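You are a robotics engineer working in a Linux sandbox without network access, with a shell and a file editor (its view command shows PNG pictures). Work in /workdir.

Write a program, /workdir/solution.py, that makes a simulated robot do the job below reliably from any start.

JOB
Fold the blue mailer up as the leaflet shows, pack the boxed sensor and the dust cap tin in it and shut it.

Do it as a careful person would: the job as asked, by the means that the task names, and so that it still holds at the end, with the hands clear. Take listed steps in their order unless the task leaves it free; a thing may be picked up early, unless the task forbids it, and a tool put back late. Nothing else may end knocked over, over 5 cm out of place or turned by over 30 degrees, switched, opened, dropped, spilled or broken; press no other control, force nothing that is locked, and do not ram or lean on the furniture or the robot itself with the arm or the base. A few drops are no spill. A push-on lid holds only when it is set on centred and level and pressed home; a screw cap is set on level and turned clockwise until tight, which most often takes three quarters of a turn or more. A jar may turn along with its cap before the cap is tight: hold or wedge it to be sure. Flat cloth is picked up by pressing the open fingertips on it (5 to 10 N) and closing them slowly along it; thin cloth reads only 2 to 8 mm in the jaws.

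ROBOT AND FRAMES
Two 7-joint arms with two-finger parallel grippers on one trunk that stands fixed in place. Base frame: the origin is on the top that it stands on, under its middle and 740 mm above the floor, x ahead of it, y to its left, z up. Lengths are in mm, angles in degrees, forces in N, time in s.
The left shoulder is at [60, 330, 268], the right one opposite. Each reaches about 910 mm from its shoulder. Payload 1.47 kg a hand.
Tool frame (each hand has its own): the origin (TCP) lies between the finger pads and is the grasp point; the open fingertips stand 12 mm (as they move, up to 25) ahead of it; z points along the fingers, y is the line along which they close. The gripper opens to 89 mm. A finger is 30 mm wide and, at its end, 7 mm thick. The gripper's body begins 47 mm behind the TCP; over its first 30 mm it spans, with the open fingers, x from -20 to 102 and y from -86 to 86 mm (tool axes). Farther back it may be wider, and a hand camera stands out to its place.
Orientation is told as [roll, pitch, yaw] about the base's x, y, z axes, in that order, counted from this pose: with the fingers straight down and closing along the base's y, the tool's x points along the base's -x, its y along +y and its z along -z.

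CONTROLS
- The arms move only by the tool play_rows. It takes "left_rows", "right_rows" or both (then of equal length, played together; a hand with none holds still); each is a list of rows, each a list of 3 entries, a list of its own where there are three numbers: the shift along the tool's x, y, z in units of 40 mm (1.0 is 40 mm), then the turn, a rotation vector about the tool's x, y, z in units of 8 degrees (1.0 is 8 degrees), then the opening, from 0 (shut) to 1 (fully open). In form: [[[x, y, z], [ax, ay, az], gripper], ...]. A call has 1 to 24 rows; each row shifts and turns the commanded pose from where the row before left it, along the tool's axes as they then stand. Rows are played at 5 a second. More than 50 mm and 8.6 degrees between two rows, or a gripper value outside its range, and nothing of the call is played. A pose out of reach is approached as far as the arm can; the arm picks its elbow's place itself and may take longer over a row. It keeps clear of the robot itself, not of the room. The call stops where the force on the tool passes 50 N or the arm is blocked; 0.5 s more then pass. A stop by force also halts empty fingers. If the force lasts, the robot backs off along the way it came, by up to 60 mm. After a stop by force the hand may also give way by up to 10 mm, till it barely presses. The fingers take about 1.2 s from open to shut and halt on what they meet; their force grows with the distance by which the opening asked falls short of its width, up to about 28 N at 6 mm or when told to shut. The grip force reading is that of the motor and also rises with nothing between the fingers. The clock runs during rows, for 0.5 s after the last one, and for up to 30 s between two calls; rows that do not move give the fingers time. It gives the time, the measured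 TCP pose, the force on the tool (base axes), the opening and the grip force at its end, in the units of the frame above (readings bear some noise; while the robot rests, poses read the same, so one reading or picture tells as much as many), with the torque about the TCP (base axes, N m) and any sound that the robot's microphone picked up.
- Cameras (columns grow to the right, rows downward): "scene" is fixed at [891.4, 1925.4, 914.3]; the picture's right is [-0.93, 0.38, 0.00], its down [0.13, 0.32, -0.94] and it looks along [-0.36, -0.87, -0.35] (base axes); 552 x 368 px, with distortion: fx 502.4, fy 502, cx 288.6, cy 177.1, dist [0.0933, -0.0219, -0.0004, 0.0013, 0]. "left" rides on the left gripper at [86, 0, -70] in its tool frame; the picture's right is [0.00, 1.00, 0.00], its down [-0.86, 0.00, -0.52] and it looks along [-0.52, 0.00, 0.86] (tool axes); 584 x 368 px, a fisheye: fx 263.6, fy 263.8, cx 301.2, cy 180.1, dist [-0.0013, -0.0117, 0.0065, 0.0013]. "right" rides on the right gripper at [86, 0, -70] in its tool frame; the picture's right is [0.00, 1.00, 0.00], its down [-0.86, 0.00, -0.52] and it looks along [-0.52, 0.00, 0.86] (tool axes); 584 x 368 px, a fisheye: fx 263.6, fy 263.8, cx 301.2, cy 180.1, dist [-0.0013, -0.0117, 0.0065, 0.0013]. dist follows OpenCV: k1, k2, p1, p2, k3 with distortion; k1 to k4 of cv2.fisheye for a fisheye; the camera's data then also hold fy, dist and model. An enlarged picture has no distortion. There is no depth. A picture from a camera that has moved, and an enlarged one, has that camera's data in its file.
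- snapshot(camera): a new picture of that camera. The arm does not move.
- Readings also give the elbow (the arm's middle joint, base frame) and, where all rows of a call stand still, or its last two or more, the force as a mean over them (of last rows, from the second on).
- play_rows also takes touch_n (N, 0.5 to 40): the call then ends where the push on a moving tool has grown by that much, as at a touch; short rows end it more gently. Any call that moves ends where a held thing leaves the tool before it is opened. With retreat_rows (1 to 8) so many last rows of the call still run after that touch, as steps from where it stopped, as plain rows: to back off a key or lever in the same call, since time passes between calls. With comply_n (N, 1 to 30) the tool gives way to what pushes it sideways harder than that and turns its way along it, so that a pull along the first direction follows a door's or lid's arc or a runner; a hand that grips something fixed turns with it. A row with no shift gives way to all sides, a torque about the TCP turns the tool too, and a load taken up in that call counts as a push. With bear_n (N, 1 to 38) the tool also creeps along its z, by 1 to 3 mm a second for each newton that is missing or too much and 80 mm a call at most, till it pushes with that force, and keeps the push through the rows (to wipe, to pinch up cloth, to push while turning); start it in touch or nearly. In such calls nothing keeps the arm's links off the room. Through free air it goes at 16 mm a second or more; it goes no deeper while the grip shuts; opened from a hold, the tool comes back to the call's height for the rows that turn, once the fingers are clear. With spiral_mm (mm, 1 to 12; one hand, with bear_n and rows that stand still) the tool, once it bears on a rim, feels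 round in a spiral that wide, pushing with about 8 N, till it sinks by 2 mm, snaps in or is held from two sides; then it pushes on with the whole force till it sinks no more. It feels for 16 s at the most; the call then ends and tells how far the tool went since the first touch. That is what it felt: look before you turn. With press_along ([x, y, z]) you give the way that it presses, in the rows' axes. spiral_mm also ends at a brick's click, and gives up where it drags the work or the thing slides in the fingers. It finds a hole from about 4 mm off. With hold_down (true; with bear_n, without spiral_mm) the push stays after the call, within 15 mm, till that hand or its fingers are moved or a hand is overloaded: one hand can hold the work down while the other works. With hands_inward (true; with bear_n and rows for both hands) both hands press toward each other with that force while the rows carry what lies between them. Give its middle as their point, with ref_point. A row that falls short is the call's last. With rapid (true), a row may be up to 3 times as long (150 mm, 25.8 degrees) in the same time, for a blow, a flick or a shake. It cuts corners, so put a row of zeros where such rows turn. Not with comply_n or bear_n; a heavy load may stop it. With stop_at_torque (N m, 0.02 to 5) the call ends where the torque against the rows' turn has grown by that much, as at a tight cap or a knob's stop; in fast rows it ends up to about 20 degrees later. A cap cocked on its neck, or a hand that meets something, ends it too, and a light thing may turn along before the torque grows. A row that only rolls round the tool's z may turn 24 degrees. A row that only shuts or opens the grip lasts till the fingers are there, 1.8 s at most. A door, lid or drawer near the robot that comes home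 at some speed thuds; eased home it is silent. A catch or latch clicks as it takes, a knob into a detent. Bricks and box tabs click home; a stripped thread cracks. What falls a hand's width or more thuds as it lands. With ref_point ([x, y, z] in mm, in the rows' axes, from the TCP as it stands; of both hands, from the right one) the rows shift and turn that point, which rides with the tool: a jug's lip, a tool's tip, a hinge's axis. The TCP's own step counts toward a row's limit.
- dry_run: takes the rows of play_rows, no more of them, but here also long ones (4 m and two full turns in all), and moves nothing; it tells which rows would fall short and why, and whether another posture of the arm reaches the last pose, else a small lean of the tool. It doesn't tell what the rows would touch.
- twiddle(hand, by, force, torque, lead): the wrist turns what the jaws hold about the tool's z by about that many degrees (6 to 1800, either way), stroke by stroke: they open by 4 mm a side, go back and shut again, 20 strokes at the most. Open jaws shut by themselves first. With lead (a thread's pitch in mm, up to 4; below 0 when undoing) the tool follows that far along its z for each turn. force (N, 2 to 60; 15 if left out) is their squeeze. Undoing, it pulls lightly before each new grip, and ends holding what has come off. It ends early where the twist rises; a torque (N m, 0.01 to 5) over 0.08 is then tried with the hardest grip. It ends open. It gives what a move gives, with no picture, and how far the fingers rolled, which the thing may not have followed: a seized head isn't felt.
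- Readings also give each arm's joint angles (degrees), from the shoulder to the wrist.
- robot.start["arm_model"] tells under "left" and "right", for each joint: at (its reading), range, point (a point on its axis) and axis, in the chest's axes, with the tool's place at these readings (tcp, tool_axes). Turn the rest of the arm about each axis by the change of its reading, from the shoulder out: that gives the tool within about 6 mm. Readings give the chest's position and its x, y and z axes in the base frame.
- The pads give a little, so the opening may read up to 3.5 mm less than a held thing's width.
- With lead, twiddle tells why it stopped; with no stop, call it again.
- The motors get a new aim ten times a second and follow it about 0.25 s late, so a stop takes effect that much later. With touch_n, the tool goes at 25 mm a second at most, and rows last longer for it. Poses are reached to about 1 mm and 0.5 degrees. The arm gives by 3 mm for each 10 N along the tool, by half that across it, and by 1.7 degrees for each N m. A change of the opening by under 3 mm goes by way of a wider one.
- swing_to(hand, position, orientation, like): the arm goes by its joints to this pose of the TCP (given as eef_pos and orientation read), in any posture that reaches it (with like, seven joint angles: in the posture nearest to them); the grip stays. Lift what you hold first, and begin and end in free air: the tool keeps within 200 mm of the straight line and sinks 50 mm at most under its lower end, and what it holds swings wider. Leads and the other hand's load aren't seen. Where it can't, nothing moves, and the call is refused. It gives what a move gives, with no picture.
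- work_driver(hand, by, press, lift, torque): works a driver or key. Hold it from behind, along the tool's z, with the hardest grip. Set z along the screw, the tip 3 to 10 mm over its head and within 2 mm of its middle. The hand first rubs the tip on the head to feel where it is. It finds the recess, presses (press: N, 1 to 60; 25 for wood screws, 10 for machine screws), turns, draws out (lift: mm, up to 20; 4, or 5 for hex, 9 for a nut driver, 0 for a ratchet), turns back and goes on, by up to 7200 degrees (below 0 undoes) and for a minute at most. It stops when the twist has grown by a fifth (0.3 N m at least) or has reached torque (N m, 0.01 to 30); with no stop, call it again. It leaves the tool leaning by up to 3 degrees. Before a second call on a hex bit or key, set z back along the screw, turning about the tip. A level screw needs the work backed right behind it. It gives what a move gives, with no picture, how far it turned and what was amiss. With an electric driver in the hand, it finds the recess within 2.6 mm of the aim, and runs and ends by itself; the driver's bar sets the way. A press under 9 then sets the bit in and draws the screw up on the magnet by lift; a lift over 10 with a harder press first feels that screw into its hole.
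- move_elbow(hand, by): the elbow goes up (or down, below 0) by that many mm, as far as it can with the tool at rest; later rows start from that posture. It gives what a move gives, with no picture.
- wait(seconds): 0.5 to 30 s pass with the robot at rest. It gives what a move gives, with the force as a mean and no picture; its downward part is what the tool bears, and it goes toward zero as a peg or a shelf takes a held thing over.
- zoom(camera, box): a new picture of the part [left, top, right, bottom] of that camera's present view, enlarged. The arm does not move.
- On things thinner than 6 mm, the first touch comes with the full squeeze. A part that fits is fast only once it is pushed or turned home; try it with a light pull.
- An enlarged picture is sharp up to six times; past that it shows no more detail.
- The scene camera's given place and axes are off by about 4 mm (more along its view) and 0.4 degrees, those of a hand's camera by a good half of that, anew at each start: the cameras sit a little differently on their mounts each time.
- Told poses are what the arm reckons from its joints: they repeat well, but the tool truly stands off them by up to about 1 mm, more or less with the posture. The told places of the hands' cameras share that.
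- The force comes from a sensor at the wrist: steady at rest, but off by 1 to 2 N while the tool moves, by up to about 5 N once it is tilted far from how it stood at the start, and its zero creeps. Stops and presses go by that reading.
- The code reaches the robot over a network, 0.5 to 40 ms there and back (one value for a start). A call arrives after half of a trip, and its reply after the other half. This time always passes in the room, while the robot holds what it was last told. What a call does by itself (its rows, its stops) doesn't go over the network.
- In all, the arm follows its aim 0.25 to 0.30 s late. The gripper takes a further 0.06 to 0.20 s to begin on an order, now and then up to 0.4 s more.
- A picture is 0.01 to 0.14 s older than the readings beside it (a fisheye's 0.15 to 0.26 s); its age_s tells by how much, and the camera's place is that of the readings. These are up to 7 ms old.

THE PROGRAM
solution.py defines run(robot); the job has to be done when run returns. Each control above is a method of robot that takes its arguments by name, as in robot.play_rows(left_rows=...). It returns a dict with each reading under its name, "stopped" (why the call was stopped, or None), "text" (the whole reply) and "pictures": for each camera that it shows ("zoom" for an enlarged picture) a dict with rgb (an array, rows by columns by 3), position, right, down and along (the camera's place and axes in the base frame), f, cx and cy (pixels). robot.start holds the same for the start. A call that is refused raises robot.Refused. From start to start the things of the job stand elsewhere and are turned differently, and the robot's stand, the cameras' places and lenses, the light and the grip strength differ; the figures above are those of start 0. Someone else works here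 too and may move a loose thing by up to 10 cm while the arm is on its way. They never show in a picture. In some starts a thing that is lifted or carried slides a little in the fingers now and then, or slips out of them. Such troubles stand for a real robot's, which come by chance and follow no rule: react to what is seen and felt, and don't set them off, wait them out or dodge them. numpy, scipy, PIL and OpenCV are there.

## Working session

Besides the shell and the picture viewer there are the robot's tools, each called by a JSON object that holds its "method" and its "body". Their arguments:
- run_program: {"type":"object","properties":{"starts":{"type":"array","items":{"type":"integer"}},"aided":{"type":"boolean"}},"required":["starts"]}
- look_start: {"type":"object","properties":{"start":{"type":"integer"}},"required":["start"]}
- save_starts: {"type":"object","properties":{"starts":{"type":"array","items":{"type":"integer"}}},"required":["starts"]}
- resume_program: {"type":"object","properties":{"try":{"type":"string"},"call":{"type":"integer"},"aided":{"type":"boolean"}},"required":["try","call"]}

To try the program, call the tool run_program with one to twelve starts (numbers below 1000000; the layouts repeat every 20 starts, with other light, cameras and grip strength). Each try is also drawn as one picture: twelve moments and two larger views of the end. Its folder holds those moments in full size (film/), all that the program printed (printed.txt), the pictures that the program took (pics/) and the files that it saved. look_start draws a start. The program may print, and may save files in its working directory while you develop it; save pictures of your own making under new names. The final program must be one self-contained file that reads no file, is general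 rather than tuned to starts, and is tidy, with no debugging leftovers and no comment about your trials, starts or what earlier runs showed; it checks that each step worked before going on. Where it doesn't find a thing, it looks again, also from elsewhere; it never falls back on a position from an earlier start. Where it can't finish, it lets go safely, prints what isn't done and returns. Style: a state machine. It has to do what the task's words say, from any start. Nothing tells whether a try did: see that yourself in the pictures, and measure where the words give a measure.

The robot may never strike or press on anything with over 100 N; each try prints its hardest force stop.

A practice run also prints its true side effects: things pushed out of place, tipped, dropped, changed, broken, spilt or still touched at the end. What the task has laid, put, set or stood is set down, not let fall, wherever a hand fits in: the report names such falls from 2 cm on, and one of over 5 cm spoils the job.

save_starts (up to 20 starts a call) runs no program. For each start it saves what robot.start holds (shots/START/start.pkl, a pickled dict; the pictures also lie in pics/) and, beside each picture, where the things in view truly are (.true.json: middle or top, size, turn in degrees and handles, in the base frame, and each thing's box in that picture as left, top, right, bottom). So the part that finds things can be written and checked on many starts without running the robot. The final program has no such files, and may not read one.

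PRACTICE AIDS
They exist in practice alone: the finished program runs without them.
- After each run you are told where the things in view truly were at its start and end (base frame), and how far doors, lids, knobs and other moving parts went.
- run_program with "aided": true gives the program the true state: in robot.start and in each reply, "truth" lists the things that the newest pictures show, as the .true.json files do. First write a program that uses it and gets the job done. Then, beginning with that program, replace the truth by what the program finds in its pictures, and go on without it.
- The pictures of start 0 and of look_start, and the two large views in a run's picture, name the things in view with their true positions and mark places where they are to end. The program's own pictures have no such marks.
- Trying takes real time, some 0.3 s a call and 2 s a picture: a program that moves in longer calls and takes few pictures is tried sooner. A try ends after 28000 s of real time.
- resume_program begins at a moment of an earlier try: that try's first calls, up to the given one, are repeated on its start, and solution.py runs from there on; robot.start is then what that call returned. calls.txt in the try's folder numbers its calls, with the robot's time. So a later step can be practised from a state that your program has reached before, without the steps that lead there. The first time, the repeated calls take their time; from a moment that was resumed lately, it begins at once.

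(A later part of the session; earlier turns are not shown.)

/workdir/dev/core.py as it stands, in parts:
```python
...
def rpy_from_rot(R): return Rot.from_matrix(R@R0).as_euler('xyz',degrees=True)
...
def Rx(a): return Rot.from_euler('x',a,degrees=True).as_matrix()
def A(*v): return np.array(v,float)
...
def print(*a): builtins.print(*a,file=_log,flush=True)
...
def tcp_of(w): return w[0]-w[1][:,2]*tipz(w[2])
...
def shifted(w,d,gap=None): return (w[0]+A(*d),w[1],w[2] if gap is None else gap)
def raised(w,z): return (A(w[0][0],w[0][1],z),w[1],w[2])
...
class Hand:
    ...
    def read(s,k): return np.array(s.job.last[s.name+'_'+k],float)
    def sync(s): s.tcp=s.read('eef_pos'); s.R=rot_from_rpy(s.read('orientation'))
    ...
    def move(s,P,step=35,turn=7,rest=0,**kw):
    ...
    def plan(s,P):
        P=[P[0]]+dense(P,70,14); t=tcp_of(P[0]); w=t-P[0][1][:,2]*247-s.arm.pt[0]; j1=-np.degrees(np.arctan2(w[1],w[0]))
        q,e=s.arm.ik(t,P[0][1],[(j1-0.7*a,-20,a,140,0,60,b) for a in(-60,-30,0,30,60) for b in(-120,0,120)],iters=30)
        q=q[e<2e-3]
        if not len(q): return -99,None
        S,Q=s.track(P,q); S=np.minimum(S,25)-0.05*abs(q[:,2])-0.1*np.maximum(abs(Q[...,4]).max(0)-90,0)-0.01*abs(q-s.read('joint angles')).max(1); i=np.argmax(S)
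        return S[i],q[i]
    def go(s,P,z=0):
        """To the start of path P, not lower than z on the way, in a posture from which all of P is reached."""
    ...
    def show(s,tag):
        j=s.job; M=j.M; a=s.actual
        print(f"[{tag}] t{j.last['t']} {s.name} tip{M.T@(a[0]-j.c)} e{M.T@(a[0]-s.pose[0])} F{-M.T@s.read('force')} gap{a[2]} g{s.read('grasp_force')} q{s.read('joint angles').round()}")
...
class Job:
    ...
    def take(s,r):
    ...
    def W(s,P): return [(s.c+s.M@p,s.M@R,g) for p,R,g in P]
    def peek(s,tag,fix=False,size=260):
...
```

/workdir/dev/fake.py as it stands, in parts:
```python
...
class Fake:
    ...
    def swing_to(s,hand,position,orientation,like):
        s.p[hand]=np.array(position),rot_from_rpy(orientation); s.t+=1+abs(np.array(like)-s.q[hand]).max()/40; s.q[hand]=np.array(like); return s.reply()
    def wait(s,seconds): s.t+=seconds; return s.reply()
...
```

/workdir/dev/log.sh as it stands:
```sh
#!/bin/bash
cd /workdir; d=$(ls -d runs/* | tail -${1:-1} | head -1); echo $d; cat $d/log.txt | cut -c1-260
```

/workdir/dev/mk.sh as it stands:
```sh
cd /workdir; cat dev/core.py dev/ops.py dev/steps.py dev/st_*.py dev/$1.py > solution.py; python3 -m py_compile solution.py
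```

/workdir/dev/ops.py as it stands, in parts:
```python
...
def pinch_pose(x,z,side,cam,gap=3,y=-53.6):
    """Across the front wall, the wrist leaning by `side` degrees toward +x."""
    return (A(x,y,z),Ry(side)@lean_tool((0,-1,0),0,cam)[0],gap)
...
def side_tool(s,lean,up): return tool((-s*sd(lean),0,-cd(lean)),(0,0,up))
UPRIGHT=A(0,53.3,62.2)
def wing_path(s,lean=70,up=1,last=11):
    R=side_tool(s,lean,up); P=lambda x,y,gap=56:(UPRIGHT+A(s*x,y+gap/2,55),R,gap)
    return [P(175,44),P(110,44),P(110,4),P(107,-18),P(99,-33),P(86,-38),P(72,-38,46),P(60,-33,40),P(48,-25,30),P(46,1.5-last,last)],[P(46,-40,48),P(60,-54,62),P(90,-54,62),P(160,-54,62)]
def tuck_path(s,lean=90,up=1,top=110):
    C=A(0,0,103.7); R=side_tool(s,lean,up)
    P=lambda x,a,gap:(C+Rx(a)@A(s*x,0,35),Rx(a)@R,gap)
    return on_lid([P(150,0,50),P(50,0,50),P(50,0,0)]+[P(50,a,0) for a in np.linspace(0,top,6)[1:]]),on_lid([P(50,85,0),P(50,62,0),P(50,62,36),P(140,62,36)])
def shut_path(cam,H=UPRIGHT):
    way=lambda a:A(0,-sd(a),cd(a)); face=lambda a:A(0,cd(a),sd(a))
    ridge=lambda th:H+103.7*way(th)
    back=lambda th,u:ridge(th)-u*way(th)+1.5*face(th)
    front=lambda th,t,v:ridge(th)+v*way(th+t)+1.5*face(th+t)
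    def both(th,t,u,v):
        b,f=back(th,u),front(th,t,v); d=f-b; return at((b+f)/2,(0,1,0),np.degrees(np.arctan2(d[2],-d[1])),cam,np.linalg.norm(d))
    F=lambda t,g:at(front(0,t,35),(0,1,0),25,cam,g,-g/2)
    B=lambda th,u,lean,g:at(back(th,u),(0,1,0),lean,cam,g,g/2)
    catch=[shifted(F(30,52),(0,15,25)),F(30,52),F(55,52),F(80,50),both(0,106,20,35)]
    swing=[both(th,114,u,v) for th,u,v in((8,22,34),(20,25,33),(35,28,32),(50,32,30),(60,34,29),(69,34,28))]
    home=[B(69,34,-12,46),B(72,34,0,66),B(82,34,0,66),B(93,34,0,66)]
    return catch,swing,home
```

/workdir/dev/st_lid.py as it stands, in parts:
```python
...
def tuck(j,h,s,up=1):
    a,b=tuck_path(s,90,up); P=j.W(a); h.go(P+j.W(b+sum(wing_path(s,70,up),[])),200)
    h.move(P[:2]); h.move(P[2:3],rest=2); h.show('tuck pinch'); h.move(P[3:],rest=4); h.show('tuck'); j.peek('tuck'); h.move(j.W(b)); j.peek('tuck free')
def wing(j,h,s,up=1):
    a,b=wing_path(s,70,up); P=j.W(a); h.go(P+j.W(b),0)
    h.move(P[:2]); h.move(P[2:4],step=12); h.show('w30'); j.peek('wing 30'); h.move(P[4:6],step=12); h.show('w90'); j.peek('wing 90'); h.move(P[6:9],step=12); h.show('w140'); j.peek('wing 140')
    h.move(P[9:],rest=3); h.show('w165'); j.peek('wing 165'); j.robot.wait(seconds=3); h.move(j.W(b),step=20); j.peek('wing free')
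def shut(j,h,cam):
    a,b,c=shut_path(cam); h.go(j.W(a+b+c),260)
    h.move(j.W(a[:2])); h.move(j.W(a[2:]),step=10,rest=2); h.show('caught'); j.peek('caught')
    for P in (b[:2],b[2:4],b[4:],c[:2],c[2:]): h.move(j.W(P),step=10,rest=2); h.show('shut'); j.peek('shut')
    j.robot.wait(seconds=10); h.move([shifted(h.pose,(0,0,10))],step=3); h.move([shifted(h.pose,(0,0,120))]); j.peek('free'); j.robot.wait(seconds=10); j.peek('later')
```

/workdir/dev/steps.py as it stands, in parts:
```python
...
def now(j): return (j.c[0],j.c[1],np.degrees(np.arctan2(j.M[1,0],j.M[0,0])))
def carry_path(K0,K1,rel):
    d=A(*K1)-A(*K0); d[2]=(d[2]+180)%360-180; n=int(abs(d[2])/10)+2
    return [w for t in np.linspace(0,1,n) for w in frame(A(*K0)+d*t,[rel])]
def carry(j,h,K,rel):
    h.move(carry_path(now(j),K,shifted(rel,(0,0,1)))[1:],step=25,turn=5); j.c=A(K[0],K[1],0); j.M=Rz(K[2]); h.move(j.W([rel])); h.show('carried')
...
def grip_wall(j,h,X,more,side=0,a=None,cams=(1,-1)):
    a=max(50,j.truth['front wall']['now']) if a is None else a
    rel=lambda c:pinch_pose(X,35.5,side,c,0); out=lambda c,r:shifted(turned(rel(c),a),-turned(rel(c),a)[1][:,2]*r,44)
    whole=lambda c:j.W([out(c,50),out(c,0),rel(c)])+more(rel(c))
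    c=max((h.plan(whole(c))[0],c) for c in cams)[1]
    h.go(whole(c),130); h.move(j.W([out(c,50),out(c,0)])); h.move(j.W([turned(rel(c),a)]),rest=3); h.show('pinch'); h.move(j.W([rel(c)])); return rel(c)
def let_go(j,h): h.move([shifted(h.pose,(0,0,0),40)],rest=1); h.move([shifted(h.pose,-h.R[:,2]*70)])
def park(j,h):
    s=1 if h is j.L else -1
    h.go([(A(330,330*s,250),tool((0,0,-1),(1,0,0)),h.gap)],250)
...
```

```bash
cd /workdir; sh dev/log.sh | sed 's/ l[bf]e=[0-9]*//g; s/ r[bf]e=[0-9]*//g; s/ [lr][io]w=[0-9]*//g'; cp $(ls -d runs/*|tail -1)/sheet.png pics/last.png
```

```text
runs/028_start0
keys True ['zoom']
<start> t433.1 box [270.0, -80.0, 2.0] 60.0 tilt0 bw=84 fw=90 lwt=84 rwt=86
  go left plan 19 direct 27 [  82.5  -72.5 -100.9  156.9  -14.3   57.5 -101.9]
[w30] t438.7 left tip[107.3  63.4 117. ] e[ 0.3  0.1 -0.2] F[-0.6 -2.3  1.8] gap56.0 g0.1 q[ 102.  -86. -104.  152.  -30.   45.  -83.]
<wing 30> t438.7 box [271.0, -80.0, 2.0] 59.0 tilt1 bw=90 fw=90 lwt=84 l=5 rlw=33 rwt=86
[w90] t440.1 left tip[ 87.3  42.6 116.2] e[ 1.3 -0.7 -1. ] F[-3.  -1.4  1.8] gap56.8 g0.1 q[ 109.  -87. -104.  150.  -31.   40.  -81.]
<wing 90> t440.1 box [270.0, -80.0, 2.0] 60.0 tilt1 bw=90 fw=90 lwt=84 l=5 rlw=72 rwt=86
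[w140] t442.1 left tip[ 48.2  43.5 116.6] e[ 0.2  0.2 -0.6] F[-2.1  0.1  0.9] gap30.0 g0.1 q[ 115.  -86. -105.  152.  -32.   33.  -78.]
<wing 140> t442.1 box [270.0, -81.0, 2.0] 61.0 tilt0 bw=90 fw=90 lwt=84 rlw=142 rwt=86 tf=56
[w165] t443.8 left tip[ 46.1  49.5 116.6] e[ 0.1  0.2 -0.6] F[-0.9 -0.5  0.9] gap9.6 g2.1 q[ 114.  -86. -106.  153.  -32.   33.  -78.]
<wing 165> t443.8 box [270.0, -80.0, 2.0] 60.0 tilt0 bw=90 fw=90 lwt=84 rlw=169 rwt=86 tf=56
<wing free> t450.4 box [270.0, -80.0, 2.0] 60.0 tilt0 bw=90 fw=90 lwt=84 rlw=98 rwt=86
  go left plan 24 direct 34 [  0.  -42.   -0.  145.3   0.   76.7   0. ]
  go right plan 24 direct 62 [  0.  -42.1  -0.  144.8  -0.   77.3  -0. ]
<parked> t464.7 box [270.0, -80.0, 2.0] 60.0 tilt0 bw=90 fw=90 lwt=84 rlw=98 rwt=86 tf=56
  go left plan 17 direct 15 [  9.    9.   54.4 101.1  -7.6  73.8 125.2]
  go left plan 21 direct 15 [113.9  21.1 -59.1 114.6  21.9  56.2 104. ]
[pinch] t478.2 left tip[ -1.2 -50.8  38.9] e[-1.2  2.8  3.4] F[ -2.8  -4.  -13.5] gap2.9 g25.2 q[ 45.  22.  15. 118.  -6.  43. 123.]
[carried] t483.1 left tip[ -3.8 -52.6  39. ] e[-3.8  1.   3.5] F[  0.8  -1.4 -12.9] gap2.9 g24.9 q[ 38.  -5.   3. 154.   5.  32. 156.]
<carried> t483.1 box [270.0, 76.0, 9.0] 120.0 tilt9 bw=75 fw=78 lwt=55 l=57 rlw=98 rwt=54 tf=116
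  go right plan 20 direct 33 [  63.6  -33.4  -67.6  154.9   32.8   75.6 -129.7]
  go right plan 20 direct 33 [  85.1  -53.2  -97.5  157.1    8.    57.4 -121. ]
[w30] t491.7 right tip[-107.    64.4  117.7] e[0.  1.1 0.5] F[ 1.  -2.4 -0.2] gap56.0 g0.1 q[ 106.  -60. -100.  154.   10.   41. -114.]
<wing 30> t491.7 box [270.0, 78.0, 9.0] 120.0 tilt8 fw=79 llw=17 lwt=52 l=58 rwt=51 tf=116
[w90] t493.2 right tip[-89.   42.7 117.4] e[-3.  -0.6  0.2] F[ 4.3 -2.1 -0.8] gap58.0 g0.0 q[ 113.  -62. -100.  151.   11.   37. -112.]
<wing 90> t493.2 box [269.0, 79.0, 9.0] 120.0 tilt8 fw=79 llw=29 lwt=52 l=58 rwt=50 tf=116
[w140] t495.3 right tip[-53.2  40.6 119.2] e[-5.2 -2.7  2. ] F[ 9.1 -0.7 -4.5] gap34.5 g0.7 q[ 118.  -63.  -99.  153.   12.   30. -111.]
<wing 140> t495.3 box [268.0, 79.0, 9.0] 120.0 tilt8 fw=79 llw=29 lwt=51 l=58 rwt=50 tf=116
[w165] t497.0 right tip[-49.9  46.8 119.7] e[-3.9 -2.5  2.5] F[ 6.2  1.5 -6.2] gap34.1 g11.7 q[ 117.  -63.  -99.  154.   12.   29. -111.]
<wing 165> t497.0 box [268.0, 79.0, 9.0] 120.0 tilt8 fw=79 llw=28 lwt=51 l=58 rwt=49 tf=116
<wing free> t503.6 box [270.0, 78.0, 9.0] 120.0 tilt8 fw=80 llw=12 lwt=49 l=60 rlw=100 rwt=47 tf=116
  go right plan 24 direct 49 [  0.  -42.   -0.  145.3  -0.   76.7  -0. ]
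<ready> t513.7 box [245.0, 66.0, 2.0] 120.0 tilt0 fw=75 llw=12 lwt=48 l=34 rlw=98 rwt=46 tf=69
  go left plan 23 direct -99 [ 78.3 -22.7   6.7 131.7 -20.3  82.2  29. ]
     arrived [ 76. -23.   8. 132. -20.  82.  28.] [49.6]
[caught] t523.9 left tip[ -0.   36.6 152.1] e[-0.  -0.5  0.3] F[-0.3  0.9 -2.1] gap38.0 g0.4 q[ 72. -22.   2. 148. -20.  60.  25.]
<caught> t523.9 box [245.0, 65.0, 2.0] 120.0 tilt0 bw=73 llw=12 lwt=48 l=35 rlw=98 rwt=46 tf=74
[shut] t525.8 left tip[  0.3  10.  137.3] e[ 0.3 -0.4  0. ] F[-0.8  0.4 -0.9] gap34.8 g0.2 q[ 72. -25. -14. 152. -10.  53.   6.]
<shut> t525.8 box [244.0, 65.0, 2.0] 120.0 tilt0 bw=73 fw=75 llw=12 lwt=48 l=50 rlw=98 rwt=47 tf=80
[shut] t528.7 left tip[  0.4 -18.9 105.9] e[ 0.4 -0.6  1. ] F[-0.3  0.4 -1.2] gap39.3 g0.2 q[ 74. -19. -31. 151.   5.  49. -19.]
<shut> t528.7 box [245.0, 65.0, 2.0] 120.0 tilt0 bw=74 fw=75 llw=12 lwt=48 l=71 rlw=108 rwt=48 tf=75
[shut] t531.4 left tip[  0.4 -27.6  80.5] e[ 0.4 -0.2  0.5] F[-0.4 -0.1 -2.6] gap34.8 g3.0 q[ 78.  -7. -44. 147.  25.  54. -44.]
<shut> t531.4 box [247.0, 67.0, 2.0] 120.0 tilt0 fw=75 llw=-14 lwt=51 l=87 rlw=116 rwt=49 tf=80
[shut] t533.6 left tip[ -0.6 -45.3  86.5] e[-0.6  0.2  1.3] F[-0.  -0.7 -3.6] gap66.8 g1.7 q[ 70. -16. -24. 155. -10.  41.  -6.]
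<shut> t533.6 box [249.0, 67.0, 2.0] 120.0 tilt0 fw=75 llw=-16 lwt=52 l=87 rlw=115 rwt=50 tf=69
[shut] t535.5 left tip[ -0.3 -49.5  62.1] e[-0.3 -0.2  2.1] F[ 0.6 -1.2 -4.3] gap68.4 g2.2 q[ 70. -12. -25. 156.  -8.  35.  -8.]
<shut> t535.5 box [270.0, 79.0, 2.0] 120.0 tilt0 bw=74 fw=75 lwt=54 l=93 rlw=118 rwt=50 tf=71
<free> t549.5 box [271.0, 80.0, 2.0] 120.0 tilt0 bw=76 fw=76 llw=-15 lwt=56 l=56 rlw=99 rwt=53 tf=69
<later> t549.5 box [271.0, 80.0, 2.0] 120.0 tilt0 bw=76 fw=76 llw=-15 lwt=56 l=56 rlw=99 rwt=53 tf=69
```

```bash
cd /workdir; grep -n '412\.[34]' runs/027_start0/calls.txt; python3 - <<'EOF'
s=open('dev/ops.py').read()
a=s.index('def tuck_path'); b=s.index('def shut_path')
s=s[:a]+'''def tuck_path(s,lean=90,up=1,top=110):
    C=A(0,0,103.7); R=side_tool(s,lean,up)
    P=lambda x,a,gap,back:(UPRIGHT+Rx(-back)@(C+Rx(a)@A(s*x,0,35)),Rx(a-back)@R,gap)
    return [P(150,0,50,0),P(50,0,50,0),P(50,0,0,0)]+[P(50,a,0,min(7,a/6)) for a in np.linspace(0,top,6)[1:]],[P(50,85,0,5),P(50,60,0,0),P(50,60,36,0),P(140,60,36,0)]
'''+s[b:]
s=s.replace("last=11","last=13")
open('dev/ops.py','w').write(s)
EOF
cat > dev/e15.py <<'EOF'
def run(robot):
    j=Job(robot); j.peek('start',True); j.L.gap=0; j.R.gap=0
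    j.L.go(j.W(sum(wing_path(1),[])),200); wing(j,j.L,1); park(j,j.L); let_go(j,j.R); j.R.move([shifted(j.R.pose,j.M@A(-40,-40,30))]); park(j,j.R); j.peek('parked',True)
    K=(270,80,120); j.L.go(j.W([pinch_pose(0,90,0,1,44,-90),pinch_pose(0,35,0,1,44)])+carry_path(now(j),K,pinch_pose(0,35,0,1)),260)
    j.L.move(j.W([pinch_pose(0,130,0,1,44,-80)]))
    rel=grip_wall(j,j.L,0,lambda r:carry_path(now(j),K,r),a=90,cams=(1,)); carry(j,j.L,K,rel); j.peek('carried',True)
    tuck(j,j.R,-1); wing(j,j.R,-1); park(j,j.R)
    j.L.move([shifted(j.L.pose,(0,0,0),24)],rest=1); j.L.move([shifted(j.L.pose,(0,0,38)),shifted(j.L.pose,j.M@A(0,-60,45))]); j.peek('ready',True)
    shut(j,j.L,1)
EOF
sh dev/mk.sh e15
```

```text
238:238 412.3 s play_rows
239:239 412.4 s zoom
```

{"method": "resume_program", "body": {"try": "027_start0", "call": 239, "aided": true}}

```text
start 0: the program ran to its end; ended at 562 s after 85 calls; force stops 0; side effects: none; picture: runs/029_start0/film.png
truly, at the start (base frame, mm): blue mailer middle [199.0, 81.0, 2.0], turned 126.0 degrees; boxed sensor middle [225.0, -218.0, 10.0], turned -41.0 degrees; blue mailer inside top [196.0, 79.0, 3.0], turned 126.0 degrees; dust cap tin middle [240.0, -320.0, 9.0], turned -59.0 degrees; blue mailer left front ear middle [330.0, 42.0, 2.0], turned to -0.0 degrees (shut 90.0, open 0.0); blue mailer left wall top middle [289.0, -42.0, 2.0], turned to 0.0 degrees (shut 90.0, open 0.0); blue mailer left outer wall middle [269.0, -15.0, 2.0], turned to -0.0 degrees (shut 90.0, open 0.0); blue mailer left inner wall middle [309.0, -69.0, 2.0], turned to 0.0 degrees (shut 90.0, open 0.0); blue mailer front wall middle [267.0, 131.0, 2.0], turned to 0.0 degrees (shut 90.0, open 0.0); blue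 mailer left back ear middle [196.0, -55.0, 2.0], turned to 0.0 degrees (shut 90.0, open 0.0); blue mailer back wall middle [131.0, 32.0, 2.0], turned to -0.0 degrees (shut 90.0, open 0.0); blue mailer right front ear middle [202.0, 218.0, 2.0], turned to -0.0 degrees (shut 90.0, open 0.0); blue mailer right outer wall middle [129.0, 178.0, 2.0], turned to -0.0 degrees (shut 90.0, open 0.0); blue mailer left lid wing middle [123.0, -97.0, 2.0], turned to 0.0 degrees (shut 90.0, open 0.0); blue mailer right wall top middle [110.0, 205.0, 2.0], turned to 0.0 degrees (shut 90.0, open 0.0); blue mailer lid middle [65.0, -16.0, 2.0], turned to -0.0 degrees (shut 90.0, open 0.0)
truly, at the end (base frame, mm): blue mailer middle [272.0, 95.0, 2.0], turned 120.0 degrees; boxed sensor middle [298.0, 54.0, 13.0], turned 30.0 degrees; blue mailer inside top [268.0, 93.0, 3.0], turned 120.0 degrees; blue mailer tuck flap middle [315.0, 119.0, 127.0], turned to 56.2 degrees (shut 90.0, open 0.0); blue mailer lid middle [260.0, 88.0, 98.0], turned to 45.7 degrees (shut 90.0, open 0.0); blue mailer left lid wing middle [310.0, 30.0, 82.0], turned to 94.9 degrees (shut 90.0, open 0.0); blue mailer right lid wing middle [235.0, 161.0, 82.0], turned to 93.7 degrees (shut 90.0, open 0.0); blue mailer left wall top middle [314.0, 21.0, 63.0], turned to 83.8 degrees (shut 90.0, open 0.0); blue mailer front wall middle [318.0, 121.0, 32.0], turned to 90.3 degrees (shut 90.0, open 0.0); blue mailer right wall top middle [229.0, 169.0, 63.0], turned to 85.5 degrees (shut 90.0, open 0.0); blue mailer left inner wall middle [312.0, 24.0, 33.0], turned to 95.5 degrees (shut 90.0, open 0.0); blue mailer left outer wall middle [316.0, 18.0, 32.0], turned to 89.6 degrees (shut 90.0, open 0.0); blue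 mailer back wall middle [226.0, 68.0, 32.0], turned to 91.3 degrees (shut 90.0, open 0.0); blue mailer right inner wall middle [231.0, 165.0, 33.0], turned to 93.8 degrees (shut 90.0, open 0.0); blue mailer right outer wall middle [228.0, 171.0, 32.0], turned to 89.6 degrees (shut 90.0, open 0.0); blue mailer left back ear middle [289.0, 6.0, 30.0], turned to 89.5 degrees (shut 90.0, open 0.0)
truly, parts that move: blue mailer left front ear turns from 90 (shut) to 0 (open) degrees: -0 at the start, -0 to 89.5 on the way, 89.5 at the end; blue mailer left wall top turns from 90 (shut) to 0 (open) degrees: 0 at the start, 0 to 84 on the way, 83.8 at the end; blue mailer left outer wall turns from 90 (shut) to 0 (open) degrees: -0 at the start, -0 to 89.6 on the way, 89.6 at the end; blue mailer left inner wall turns from 90 (shut) to 0 (open) degrees: 0 at the start, 0 to 95.5 on the way, 95.5 at the end; blue mailer front wall turns from 90 (shut) to 0 (open) degrees: 0 at the start, 0 to 91.3 on the way, 90.3 at the end; blue mailer left back ear turns from 90 (shut) to 0 (open) degrees: 0 at the start, 0 to 89.6 on the way, 89.5 at the end; blue mailer back wall turns from 90 (shut) to 0 (open) degrees: -0 at the start, -0 to 91.3 on the way, 91.3 at the end; blue mailer right front ear turns from 90 (shut) to 0 (open) degrees: -0 at the start, -0 to 89.5 on the way, 89.5 at the end
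```

```bash
cd /workdir; sh dev/log.sh | sed 's/ l[bf]e=[0-9]*//g; s/ r[bf]e=[0-9]*//g; s/ [lr][io]w=[0-9]*//g' | grep -v '^\[w\|  go '; cp $(ls -d runs/*|tail -1)/sheet.png pics/last.png
```

```text
runs/029_start0
keys True ['zoom']
<start> t412.4 box [270.0, -80.0, 2.0] 60.0 tilt0 bw=84 fw=90 lwt=84 rwt=86
     arrived [ 78. -96. -89. 156. -25.  70. -75.] [17.9]
<wing 30> t422.1 box [271.0, -80.0, 3.0] 60.0 tilt2 bw=91 fw=91 lwt=84 l=8 rlw=23 rwt=86
<wing 90> t423.5 box [269.0, -81.0, 3.0] 60.0 tilt2 bw=91 fw=91 lwt=84 l=6 rlw=67 rwt=86
<wing 140> t425.3 box [269.0, -81.0, 2.0] 61.0 tilt0 bw=91 fw=91 lwt=84 l=-2 rlw=145 rwt=86
<wing 165> t427.0 box [270.0, -81.0, 2.0] 60.0 tilt0 bw=91 fw=90 lwt=84 l=-2 rlw=162 rwt=86
<wing free> t433.4 box [270.0, -81.0, 2.0] 60.0 tilt0 bw=91 fw=90 lwt=84 rlw=94 rwt=86
<parked> t447.7 box [270.0, -81.0, 2.0] 60.0 tilt0 bw=91 fw=90 lwt=84 rlw=94 rwt=86
     arrived [ 68.  12. -12.  93.   2.  75. 116.] [10.3]
[pinch] t461.4 left tip[  0.3 -53.5  36.6] e[0.3 0.1 1.1] F[-0.7 -0.4 -2.7] gap2.9 g24.8 q[102.  29. -44. 118.  29.  44. 100.]
[carried] t466.4 left tip[  0.6 -53.5  36.6] e[0.6 0.1 1.1] F[0.1 0.3 0.1] gap2.9 g24.8 q[ 152.   16. -107.  154.   28.   34.  141.]
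<carried> t466.4 box [269.0, 81.0, 2.0] 120.0 tilt0 bw=91 fw=90 lwt=84 rlw=94 rwt=86
[tuck pinch] t475.4 right tip[-50.5  52.9 200.7] e[-0.5 -0.4 -0.2] F[ 1.8  0.3 -0.3] gap3.2 g25.4 q[ 112.  -74.  -98.  153.   24.   40. -119.]
[tuck] t480.4 right tip[-50.5  30.5 158. ] e[-0.5 -1.3  0.8] F[ 1.6  0.5 -4.2] gap3.2 g24.9 q[ 128.  -54. -110.  144.   49.   53.  -41.]
<tuck> t480.4 box [269.0, 81.0, 2.0] 120.0 tilt0 bw=87 fw=90 lwt=84 rwt=86 tf=107
<tuck free> t484.9 box [269.0, 81.0, 2.0] 120.0 tilt0 bw=87 fw=90 lwt=84 rwt=86
<wing 30> t490.2 box [270.0, 81.0, 2.0] 121.0 tilt0 bw=90 fw=90 llw=32 lwt=84 l=6 rlw=94 rwt=86
<wing 90> t491.7 box [269.0, 81.0, 2.0] 120.0 tilt1 bw=90 fw=90 llw=71 lwt=84 l=5 rlw=94 rwt=86
<wing 140> t493.6 box [269.0, 82.0, 2.0] 120.0 tilt0 bw=90 fw=90 llw=144 lwt=84 l=-2 rwt=86 tf=55
<wing 165> t495.9 box [269.0, 81.0, 2.0] 120.0 tilt0 bw=90 fw=90 llw=167 lwt=84 rwt=86 tf=55
<wing free> t502.4 box [269.0, 81.0, 2.0] 120.0 tilt0 bw=90 fw=90 llw=95 lwt=84 rwt=86
<ready> t510.5 box [269.0, 81.0, 2.0] 120.0 tilt0 bw=90 fw=90 llw=95 lwt=84 rlw=94 rwt=86 tf=55
     arrived [ 175.   70. -123.  133.   30.   86.  -27.] [-99.]
[caught] t524.2 left tip[ -1.   37.3 153.7] e[-1.   0.3  1.9] F[ 0.2 -0.1 -4.7] gap38.4 g2.0 q[ 83. -24. -12. 149. -27.  61.  26.]
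<caught> t524.2 box [252.0, 79.0, 2.0] 114.0 tilt0 bw=90 fw=90 llw=95 lwt=84 l=11 rlw=94 rwt=86 tf=88
   !! left stopped in row 6 (left hand): the held thing left the tool; the commanded pose is now the measured one 
[shut] t527.0 left tip[ -0.3  10.3 138.2] e[-0.3 -0.1  1. ] F[-1.   2.1 -4.4] gap35.2 g1.2 q[ 83. -28. -29. 151. -18.  54.   7.]
<shut> t527.0 box [255.0, 84.0, 2.0] 119.0 tilt0 bw=91 fw=90 llw=95 lwt=84 l=28 rlw=94 rwt=86 tf=97
[shut] t529.9 left tip[  0.1 -17.8 104.7] e[ 0.1  0.4 -0.3] F[-0.4  0.9 -1.8] gap36.8 g1.0 q[ 87. -22. -49. 150.  -3.  50. -17.]
<shut> t529.9 box [249.0, 81.0, 2.0] 119.0 tilt0 bw=91 fw=90 llw=95 lwt=84 l=55 rlw=94 rwt=86 tf=82
[shut] t531.9 left tip[ -0.2 -27.5  80. ] e[-0.2 -0.1  0. ] F[-1.   0.7 -1. ] gap36.4 g0.5 q[102. -10. -72. 144.  19.  54. -42.]
<shut> t531.9 box [246.0, 79.0, 2.0] 120.0 tilt0 bw=91 fw=90 llw=95 lwt=84 l=72 rlw=94 rwt=86 tf=69
[shut] t534.0 left tip[ -0.2 -45.   85.1] e[-0.2  0.5 -0.1] F[ 0.1  0.3 -1.7] gap66.4 g0.8 q[ 82. -18. -41. 154. -17.  41.  -5.]
<shut> t534.0 box [249.0, 81.0, 2.0] 120.0 tilt0 bw=91 fw=90 llw=95 lwt=84 l=74 rlw=94 rwt=86 tf=56
[shut] t536.5 left tip[ -1.1 -48.5  61.7] e[-1.1  0.8  1.7] F[ 1.1 -1.  -5.1] gap68.0 g3.8 q[ 83. -12. -43. 154. -15.  36.  -8.]
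<shut> t536.5 box [271.0, 92.0, 5.0] 120.0 tilt3 bw=91 fw=90 llw=95 lwt=84 l=76 rlw=94 rwt=86 tf=68
   !! left stopped in row 4 (left hand): the held thing left the tool; the commanded pose is now the measured one 
<free> t551.6 box [272.0, 95.0, 2.0] 120.0 tilt0 bw=91 fw=90 llw=95 lwt=84 l=46 rlw=94 rwt=86 tf=56
<later> t551.6 box [272.0, 95.0, 2.0] 120.0 tilt0 bw=91 fw=90 llw=95 lwt=84 l=46 rlw=94 rwt=86 tf=56
```

```bash
cd /workdir; grep -n '510\.[456]' runs/029_start0/calls.txt; cat > dev/e16.py <<'EOF'
def run(robot):
    j=Job(robot); j.peek('start',True); j.L.gap=24; j.R.gap=62; h=j.L
    a,b,c=shut_path(1); h.move([shifted(h.pose,j.M@A(0,-20,0)),shifted(h.pose,j.M@A(0,-20,200))])
    top=raised(j.W(a)[0],300); s,q=h.plan([top]+j.W(a+b+c)); print(s,q)
    j.take(robot.swing_to(hand='left',position=tcp_of((top[0],top[1],h.gap)).tolist(),orientation=rpy_from_rot(top[1]).tolist(),like=q.tolist())); h.sync(); h.show('swung'); j.peek('swung')
    h.move([top]+j.W(a[:2])); j.peek('above')
    for w in a[2:]+b+c: h.move(j.W([w]),step=10); h.show('shut'); j.peek('shut')
    robot.wait(seconds=10); h.move([shifted(h.pose,(0,0,10))],step=3); j.peek('10 up'); h.move([shifted(h.pose,(0,0,120))]); j.peek('free'); j.take(robot.wait(seconds=20)); j.peek('later')
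EOF
sh dev/mk.sh e16
```

```text
299:299 510.5 s play_rows
300:300 510.6 s zoom
```

{"method": "resume_program", "body": {"try": "029_start0", "call": 300, "aided": true}}

```text
start 0: the program ran to its end; ended at 573 s after 41 calls; force stops 0; side effects: none; picture: runs/030_start0/film.png
truly, at the start (base frame, mm): blue mailer middle [199.0, 81.0, 2.0], turned 126.0 degrees; boxed sensor middle [225.0, -218.0, 10.0], turned -41.0 degrees; blue mailer inside top [196.0, 79.0, 3.0], turned 126.0 degrees; dust cap tin middle [240.0, -320.0, 9.0], turned -59.0 degrees; blue mailer left front ear middle [330.0, 42.0, 2.0], turned to -0.0 degrees (shut 90.0, open 0.0); blue mailer left wall top middle [289.0, -42.0, 2.0], turned to 0.0 degrees (shut 90.0, open 0.0); blue mailer left outer wall middle [269.0, -15.0, 2.0], turned to -0.0 degrees (shut 90.0, open 0.0); blue mailer left inner wall middle [309.0, -69.0, 2.0], turned to 0.0 degrees (shut 90.0, open 0.0); blue mailer front wall middle [267.0, 131.0, 2.0], turned to 0.0 degrees (shut 90.0, open 0.0); blue mailer left back ear middle [196.0, -55.0, 2.0], turned to 0.0 degrees (shut 90.0, open 0.0); blue mailer back wall middle [131.0, 32.0, 2.0], turned to -0.0 degrees (shut 90.0, open 0.0); blue mailer right front ear middle [202.0, 218.0, 2.0], turned to -0.0 degrees (shut 90.0, open 0.0); blue mailer right outer wall middle [129.0, 178.0, 2.0], turned to -0.0 degrees (shut 90.0, open 0.0); blue mailer left lid wing middle [123.0, -97.0, 2.0], turned to 0.0 degrees (shut 90.0, open 0.0); blue mailer right wall top middle [110.0, 205.0, 2.0], turned to 0.0 degrees (shut 90.0, open 0.0); blue mailer lid middle [65.0, -16.0, 2.0], turned to -0.0 degrees (shut 90.0, open 0.0)
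truly, at the end (base frame, mm): blue mailer middle [281.0, 90.0, 2.0], turned 120.0 degrees; boxed sensor middle [307.0, 50.0, 13.0], turned 30.0 degrees; blue mailer inside top [277.0, 88.0, 3.0], turned 120.0 degrees; dust cap tin middle [266.0, 117.0, 12.0], turned -119.0 degrees; blue mailer tuck flap middle [323.0, 114.0, 123.0], turned to 64.7 degrees (shut 90.0, open 0.0); blue mailer lid middle [268.0, 83.0, 98.0], turned to 45.7 degrees (shut 90.0, open 0.0); blue mailer left lid wing middle [319.0, 25.0, 82.0], turned to 94.9 degrees (shut 90.0, open 0.0); blue mailer right lid wing middle [244.0, 156.0, 82.0], turned to 93.7 degrees (shut 90.0, open 0.0); blue mailer left wall top middle [323.0, 16.0, 63.0], turned to 83.8 degrees (shut 90.0, open 0.0); blue mailer right wall top middle [238.0, 164.0, 63.0], turned to 85.5 degrees (shut 90.0, open 0.0); blue mailer front wall middle [327.0, 116.0, 32.0], turned to 90.3 degrees (shut 90.0, open 0.0); blue mailer left inner wall middle [321.0, 19.0, 33.0], turned to 95.5 degrees (shut 90.0, open 0.0); blue mailer back wall middle [235.0, 63.0, 32.0], turned to 91.3 degrees (shut 90.0, open 0.0); blue mailer left outer wall middle [325.0, 13.0, 32.0], turned to 89.6 degrees (shut 90.0, open 0.0); blue mailer right outer wall middle [237.0, 166.0, 32.0], turned to 89.6 degrees (shut 90.0, open 0.0); blue mailer left back ear middle [298.0, 1.0, 30.0], turned to 89.5 degrees (shut 90.0, open 0.0)
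truly, parts that move: blue mailer left front ear turns from 90 (shut) to 0 (open) degrees: -0 at the start, -0 to 89.5 on the way, 89.5 at the end; blue mailer left wall top turns from 90 (shut) to 0 (open) degrees: 0 at the start, 0 to 84 on the way, 83.8 at the end; blue mailer left outer wall turns from 90 (shut) to 0 (open) degrees: -0 at the start, -0 to 89.6 on the way, 89.6 at the end; blue mailer left inner wall turns from 90 (shut) to 0 (open) degrees: 0 at the start, 0 to 95.5 on the way, 95.5 at the end; blue mailer front wall turns from 90 (shut) to 0 (open) degrees: 0 at the start, 0 to 91.3 on the way, 90.3 at the end; blue mailer left back ear turns from 90 (shut) to 0 (open) degrees: 0 at the start, 0 to 89.6 on the way, 89.5 at the end; blue mailer back wall turns from 90 (shut) to 0 (open) degrees: -0 at the start, -0 to 91.3 on the way, 91.3 at the end; blue mailer right front ear turns from 90 (shut) to 0 (open) degrees: -0 at the start, -0 to 89.5 on the way, 89.5 at the end
```

```bash
cd /workdir; sh dev/log.sh | sed 's/ l[bf]e=[0-9]*//g; s/ r[bf]e=[0-9]*//g; s/ [lr][io]w=[0-9]*//g; s/ q\[.*//' | grep -v '^\[w\|  go '; cp $(ls -d runs/*|tail -1)/sheet.png pics/last.png
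```

```text
runs/030_start0
keys True ['zoom']
<start> t510.6 box [269.0, 81.0, 2.0] 120.0 tilt0 fw=90 llw=95 lwt=84 rlw=94 rwt=86 tf=55
23.326861234209137 [ 92.8 -25.8  -8.2 127.5 -25.9  89.7  28.5]
[swung] t517.0 left tip[  0.1  75.9 300. ] e[-0. -0. -0.] F[-0.4  0.3 -0.4] gap23.7 g0.1
<swung> t517.0 box [269.0, 81.0, 2.0] 120.0 tilt0 bw=90 llw=95 lwt=84 rlw=94 rwt=86 tf=55
<above> t519.0 box [269.0, 81.0, 2.0] 120.0 tilt0 bw=90 llw=95 lwt=84 rlw=94 rwt=86 tf=55
[shut] t520.1 left tip[  0.3  48.9 176.2] e[ 0.3 -0.2 -0.1] F[-0.5  0.2 -0.4] gap52.4 g0.0
<shut> t520.1 box [269.0, 81.0, 2.0] 120.0 tilt0 bw=90 llw=95 lwt=84 rlw=94 rwt=86 tf=55
[shut] t521.7 left tip[ -0.4  41.7 163.5] e[-0.4 -0.1  0.6] F[-0.4  0.7 -2.6] gap50.8 g1.5
<shut> t521.7 box [269.0, 81.0, 2.0] 120.0 tilt0 bw=90 llw=95 lwt=84 l=2 rlw=94 rwt=86 tf=74
[shut] t522.7 left tip[ -0.3  37.3 153.4] e[-0.3  0.3  1.6] F[-1.6  0.9 -3.7] gap38.4 g1.5
<shut> t522.7 box [269.0, 81.0, 2.0] 120.0 tilt0 bw=90 llw=95 lwt=84 l=2 rlw=94 rwt=86 tf=101
[shut] t524.3 left tip[ -0.5  26.5 146.9] e[-0.5  0.2  1.2] F[-0.6  0.8 -4.1] gap34.8 g1.0
<shut> t524.3 box [269.0, 81.0, 2.0] 120.0 tilt0 bw=90 fw=90 llw=95 lwt=84 l=9 rlw=94 rwt=86 tf=111
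[shut] t525.4 left tip[ -0.6  10.7 139.2] e[-0.6  0.3  2. ] F[-0.2  0.2 -4.2] gap35.2 g2.0
<shut> t525.4 box [269.0, 81.0, 2.0] 120.0 tilt0 bw=91 fw=90 llw=95 lwt=84 l=17 rlw=94 rwt=86 tf=111
[shut] t527.2 left tip[ -0.8  -6.7 124. ] e[-0.8 -0.3  1.2] F[ 0.4 -0.3 -2.5] gap34.8 g4.4
<shut> t527.2 box [269.0, 81.0, 2.0] 120.0 tilt0 bw=91 fw=90 llw=95 lwt=84 l=32 rlw=94 rwt=86 tf=113
[shut] t529.1 left tip[ -0.1 -19.  105.8] e[-0.1 -0.7  0.9] F[ 0.7  0.9 -2.2] gap37.2 g0.8
<shut> t529.1 box [262.0, 77.0, 2.0] 120.0 tilt0 bw=91 fw=90 llw=95 lwt=84 l=51 rlw=94 rwt=86 tf=97
[shut] t530.1 left tip[  0.6 -23.9  92. ] e[ 0.6 -0.2  0.1] F[ 0.1  0.8 -1.9] gap37.6 g2.3
<shut> t530.1 box [259.0, 77.0, 2.0] 120.0 tilt0 bw=91 fw=90 llw=95 lwt=84 l=62 rlw=94 rwt=86 tf=92
[shut] t531.4 left tip[ -0.3 -28.2  80. ] e[-0.3 -0.8  0. ] F[-0.8  1.8 -2. ] gap37.2 g1.2
<shut> t531.4 box [257.0, 75.0, 1.0] 120.0 tilt0 fw=90 llw=95 lwt=84 l=70 rlw=94 rwt=86 tf=85
[shut] t533.3 left tip[ -0.4 -34.1  84. ] e[-0.4 -0.4  0.2] F[-0.5  0.7 -1.8] gap46.4 g0.6
<shut> t533.3 box [258.0, 76.0, 2.0] 120.0 tilt0 fw=90 llw=95 lwt=84 l=70 rlw=94 rwt=86 tf=65
[shut] t534.4 left tip[ -0.8 -45.7  85.3] e[-0.8 -0.2  0.1] F[-0.8 -0.4 -1.9] gap66.0 g0.9
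<shut> t534.4 box [260.0, 77.0, 2.0] 120.0 tilt0 fw=90 llw=95 lwt=84 l=72 rlw=94 rwt=86 tf=65
[shut] t535.5 left tip[ -1.  -46.6  79.1] e[-1.   1.9  5.7] F[ -2.8  -3.7 -12.6] gap67.6 g5.0
<shut> t535.5 box [260.0, 78.0, 2.0] 120.0 tilt0 fw=90 llw=95 lwt=84 l=76 rlw=94 rwt=86 tf=65
[shut] t537.3 left tip[ -0.8 -50.   62.4] e[-0.8 -0.6  2.4] F[ 0.7  0.  -4.2] gap69.2 g2.0
<shut> t537.3 box [282.0, 89.0, 2.0] 120.0 tilt0 bw=91 fw=90 llw=95 lwt=84 l=76 rlw=94 rwt=86 tf=72
   !! left stopped in row 3 (left hand): the held thing left the tool; the commanded pose is now the measured one 
<10 up> t550.2 box [281.0, 90.0, 2.0] 120.0 tilt0 bw=91 fw=90 llw=95 lwt=84 l=75 rlw=94 rwt=86 tf=65
<free> t552.3 box [281.0, 90.0, 2.0] 120.0 tilt0 bw=91 fw=90 llw=95 lwt=84 l=46 rlw=94 rwt=86 tf=65
<later> t573.0 box [281.0, 90.0, 2.0] 120.0 tilt0 bw=91 fw=90 llw=95 lwt=84 l=46 rlw=94 rwt=86 tf=65
```

```bash
cd /workdir; grep -n '519\.[01]' runs/030_start0/calls.txt; python3 - <<'EOF'
s=open('dev/ops.py').read()
a=s.index('    catch=[shifted(F(30')
s=s[:a]+'''    V=both(0,118,25,33)
    catch=[shifted(F(30,52),(0,15,25)),F(30,52),F(55,52),F(80,50),both(0,100,22,35),V]
    swing=[(H+Rx(th)@(V[0]-H),Rx(th)@V[1],V[2]) for th in(10,20,30,40,50,58,66)]
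    home=[B(66,25,-30,46),B(68,27,-10,66),B(75,30,0,66),B(84,32,0,66),B(93,32,0,66)]
    return catch,swing,home
'''
open('dev/ops.py','w').write(s)
EOF
cat > dev/e16.py <<'EOF'
def run(robot):
    j=Job(robot); j.peek('start',True); j.L.gap=52; j.R.gap=62; h=j.L
    a,b,c=shut_path(1)
    for P in [a[2:],b[:3],b[3:5],b[5:6],b[6:]]+[[w] for w in c]: h.move(j.W(P),step=10); h.show('shut'); j.peek('shut')
    robot.wait(seconds=10); h.move([shifted(h.pose,(0,0,10))],step=3); j.peek('10 up'); h.move([shifted(h.pose,(0,0,120))]); j.peek('free'); j.take(robot.wait(seconds=20)); j.peek('later')
EOF
sh dev/mk.sh e16
```

```text
306:306 519.0 s play_rows
307:307 519.1 s zoom
```

{"method": "resume_program", "body": {"try": "030_start0", "call": 307, "aided": true}}

```text
start 0: the program ran to its end; ended at 566 s after 29 calls; force stops 0; side effects: none; picture: runs/031_start0/film.png
truly, at the start (base frame, mm): blue mailer middle [199.0, 81.0, 2.0], turned 126.0 degrees; boxed sensor middle [225.0, -218.0, 10.0], turned -41.0 degrees; blue mailer inside top [196.0, 79.0, 3.0], turned 126.0 degrees; dust cap tin middle [240.0, -320.0, 9.0], turned -59.0 degrees; blue mailer left front ear middle [330.0, 42.0, 2.0], turned to -0.0 degrees (shut 90.0, open 0.0); blue mailer left wall top middle [289.0, -42.0, 2.0], turned to 0.0 degrees (shut 90.0, open 0.0); blue mailer left outer wall middle [269.0, -15.0, 2.0], turned to -0.0 degrees (shut 90.0, open 0.0); blue mailer left inner wall middle [309.0, -69.0, 2.0], turned to 0.0 degrees (shut 90.0, open 0.0); blue mailer front wall middle [267.0, 131.0, 2.0], turned to 0.0 degrees (shut 90.0, open 0.0); blue mailer left back ear middle [196.0, -55.0, 2.0], turned to 0.0 degrees (shut 90.0, open 0.0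); blue mailer back wall middle [131.0, 32.0, 2.0], turned to -0.0 degrees (shut 90.0, open 0.0); blue mailer right front ear middle [202.0, 218.0, 2.0], turned to -0.0 degrees (shut 90.0, open 0.0); blue mailer right outer wall middle [129.0, 178.0, 2.0], turned to -0.0 degrees (shut 90.0, open 0.0); blue mailer left lid wing middle [123.0, -97.0, 2.0], turned to 0.0 degrees (shut 90.0, open 0.0); blue mailer right wall top middle [110.0, 205.0, 2.0], turned to 0.0 degrees (shut 90.0, open 0.0); blue mailer lid middle [65.0, -16.0, 2.0], turned to -0.0 degrees (shut 90.0, open 0.0)
truly, at the end (base frame, mm): blue mailer middle [286.0, 91.0, 2.0], turned 120.0 degrees; boxed sensor middle [311.0, 52.0, 13.0], turned 30.0 degrees; blue mailer inside top [283.0, 89.0, 3.0], turned 120.0 degrees; dust cap tin middle [270.0, 118.0, 12.0], turned -119.0 degrees; blue mailer lid middle [285.0, 91.0, 74.0], turned to 75.5 degrees (shut 90.0, open 0.0); blue mailer tuck flap middle [329.0, 116.0, 59.0], turned to 101.5 degrees (shut 90.0, open 0.0); blue mailer left wall top middle [328.0, 17.0, 63.0], turned to 83.8 degrees (shut 90.0, open 0.0); blue mailer right wall top middle [244.0, 166.0, 63.0], turned to 85.5 degrees (shut 90.0, open 0.0); blue mailer left lid wing middle [326.0, 28.0, 53.0], turned to 95.3 degrees (shut 90.0, open 0.0); blue mailer right lid wing middle [252.0, 159.0, 53.0], turned to 93.7 degrees (shut 90.0, open 0.0); blue mailer front wall middle [333.0, 118.0, 32.0], turned to 90.2 degrees (shut 90.0, open 0.0); blue mailer back wall middle [240.0, 65.0, 32.0], turned to 91.3 degrees (shut 90.0, open 0.0); blue mailer left inner wall middle [326.0, 21.0, 33.0], turned to 95.5 degrees (shut 90.0, open 0.0); blue mailer right inner wall middle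 [246.0, 162.0, 33.0], turned to 93.8 degrees (shut 90.0, open 0.0); blue mailer right front ear middle [270.0, 180.0, 31.0], turned to 89.5 degrees (shut 90.0, open 0.0); blue mailer left outer wall middle [330.0, 14.0, 32.0], turned to 89.6 degrees (shut 90.0, open 0.0)
truly, parts that move: blue mailer left front ear turns from 90 (shut) to 0 (open) degrees: -0 at the start, -0 to -0 on the way, -0 at the end; blue mailer left wall top turns from 90 (shut) to 0 (open) degrees: 0 at the start, 0 to 83.8 on the way, 83.8 at the end; blue mailer left outer wall turns from 90 (shut) to 0 (open) degrees: -0 at the start, -0 to 89.6 on the way, 89.6 at the end; blue mailer left inner wall turns from 90 (shut) to 0 (open) degrees: 0 at the start, 0 to 95.5 on the way, 95.5 at the end; blue mailer front wall turns from 90 (shut) to 0 (open) degrees: 0 at the start, 0 to 90.3 on the way, 90.2 at the end; blue mailer left back ear turns from 90 (shut) to 0 (open) degrees: 0 at the start, 0 to 0 on the way, 0 at the end; blue mailer back wall turns from 90 (shut) to 0 (open) degrees: -0 at the start, -0 to 91.3 on the way, 91.3 at the end; blue mailer right front ear turns from 90 (shut) to 0 (open) degrees: -0 at the start, -0 to 89.5 on the way, 89.5 at the end
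```

```bash
cd /workdir; sh dev/log.sh | sed 's/ l[bf]e=[0-9]*//g; s/ r[bf]e=[0-9]*//g; s/ [lr][io]w=[0-9]*//g; s/ q\[.*//' | grep -v '^\[w\|  go '; cp $(ls -d runs/*|tail -1)/sheet.png pics/last.png
```

```text
runs/031_start0
keys True ['zoom']
<start> t518.2 box [269.0, 81.0, 2.0] 120.0 tilt0 bw=90 fw=90 llw=95 lwt=84 rlw=94 rwt=86 tf=55
[shut] t520.2 left tip[ -0.5  39.  147.4] e[-0.5 -0.1  1. ] F[-1.4  1.2 -4.3] gap32.4 g1.6
<shut> t520.2 box [269.0, 81.0, 2.0] 120.0 tilt0 bw=90 fw=90 llw=95 lwt=84 l=2 rlw=94 rwt=86 tf=115
[shut] t522.1 left tip[ -0.7  -1.4 129.4] e[-0.7 -0.4  1.4] F[ 0.5  0.4 -2.8] gap33.5 g1.9
<shut> t522.1 box [269.0, 81.0, 2.0] 120.0 tilt0 bw=91 fw=90 llw=95 lwt=84 l=27 rlw=94 rwt=86 tf=116
[shut] t523.5 left tip[  0.2 -19.8 105.6] e[0.2 0.5 0.1] F[-1.3  0.1 -1.4] gap34.1 g2.5
<shut> t523.5 box [267.0, 81.0, 2.0] 120.0 tilt0 bw=91 fw=90 llw=95 lwt=84 l=48 rlw=94 rwt=86 tf=115
[shut] t524.6 left tip[  0.1 -25.1  94.7] e[ 0.1  0.4 -0.1] F[-1.3  0.5 -1.1] gap34.1 g3.4
<shut> t524.6 box [266.0, 80.0, 2.0] 120.0 tilt0 bw=91 fw=90 llw=95 lwt=84 l=57 rlw=94 rwt=86 tf=113
[shut] t525.7 left tip[ -0.1 -29.5  83.5] e[-0.1 -0.2  0. ] F[-1.3  1.1 -0.7] gap34.1 g3.1
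<shut> t525.7 box [266.0, 80.0, 2.0] 120.0 tilt0 fw=90 llw=95 lwt=84 l=65 rlw=94 rwt=86 tf=112
[shut] t527.0 left tip[ -0.3 -37.6  84.1] e[-0.3  0.3 -0. ] F[-0.  -0.1 -0.4] gap46.0 g0.5
<shut> t527.0 box [265.0, 80.0, 2.0] 120.0 tilt0 fw=90 llw=95 lwt=84 l=65 rlw=94 rwt=86 tf=106
[shut] t528.2 left tip[ -0.5 -49.8  87.7] e[-0.5 -0.   1.1] F[-1.2  0.1 -2.7] gap66.8 g0.6
<shut> t528.2 box [266.0, 80.0, 2.0] 120.0 tilt0 fw=90 llw=95 lwt=84 l=66 rlw=94 rwt=86 tf=106
[shut] t529.3 left tip[ -0.9 -51.1  83.6] e[-0.9 -0.6  0.9] F[-0.   0.9 -2.6] gap66.4 g0.3
<shut> t529.3 box [267.0, 80.0, 2.0] 120.0 tilt0 fw=90 llw=95 lwt=84 l=73 rlw=94 rwt=86 tf=103
[shut] t530.4 left tip[ -1.6 -49.6  75.6] e[-1.6  1.3  4.4] F[ 0.4 -2.9 -8.1] gap68.4 g4.1
<shut> t530.4 box [272.0, 82.0, 2.0] 120.0 tilt0 bw=91 fw=90 llw=95 lwt=84 l=76 rlw=94 rwt=86 tf=101
[shut] t532.0 left tip[ -0.9 -51.1  61.6] e[-0.9  0.3  1.7] F[ 0.9 -0.5 -3.8] gap68.8 g1.4
<shut> t532.0 box [286.0, 91.0, 2.0] 119.0 tilt0 bw=91 fw=90 llw=95 lwt=84 l=76 rlw=94 rwt=86 tf=101
<10 up> t544.0 box [286.0, 91.0, 2.0] 120.0 tilt0 bw=91 fw=90 llw=95 lwt=84 l=76 rlw=94 rwt=86 tf=102
<free> t545.5 box [286.0, 91.0, 2.0] 120.0 tilt0 bw=91 fw=90 llw=95 lwt=84 l=76 rlw=94 rwt=86 tf=102
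<later> t566.1 box [286.0, 91.0, 2.0] 120.0 tilt0 bw=91 fw=90 llw=95 lwt=84 l=76 rlw=94 rwt=86 tf=102
```

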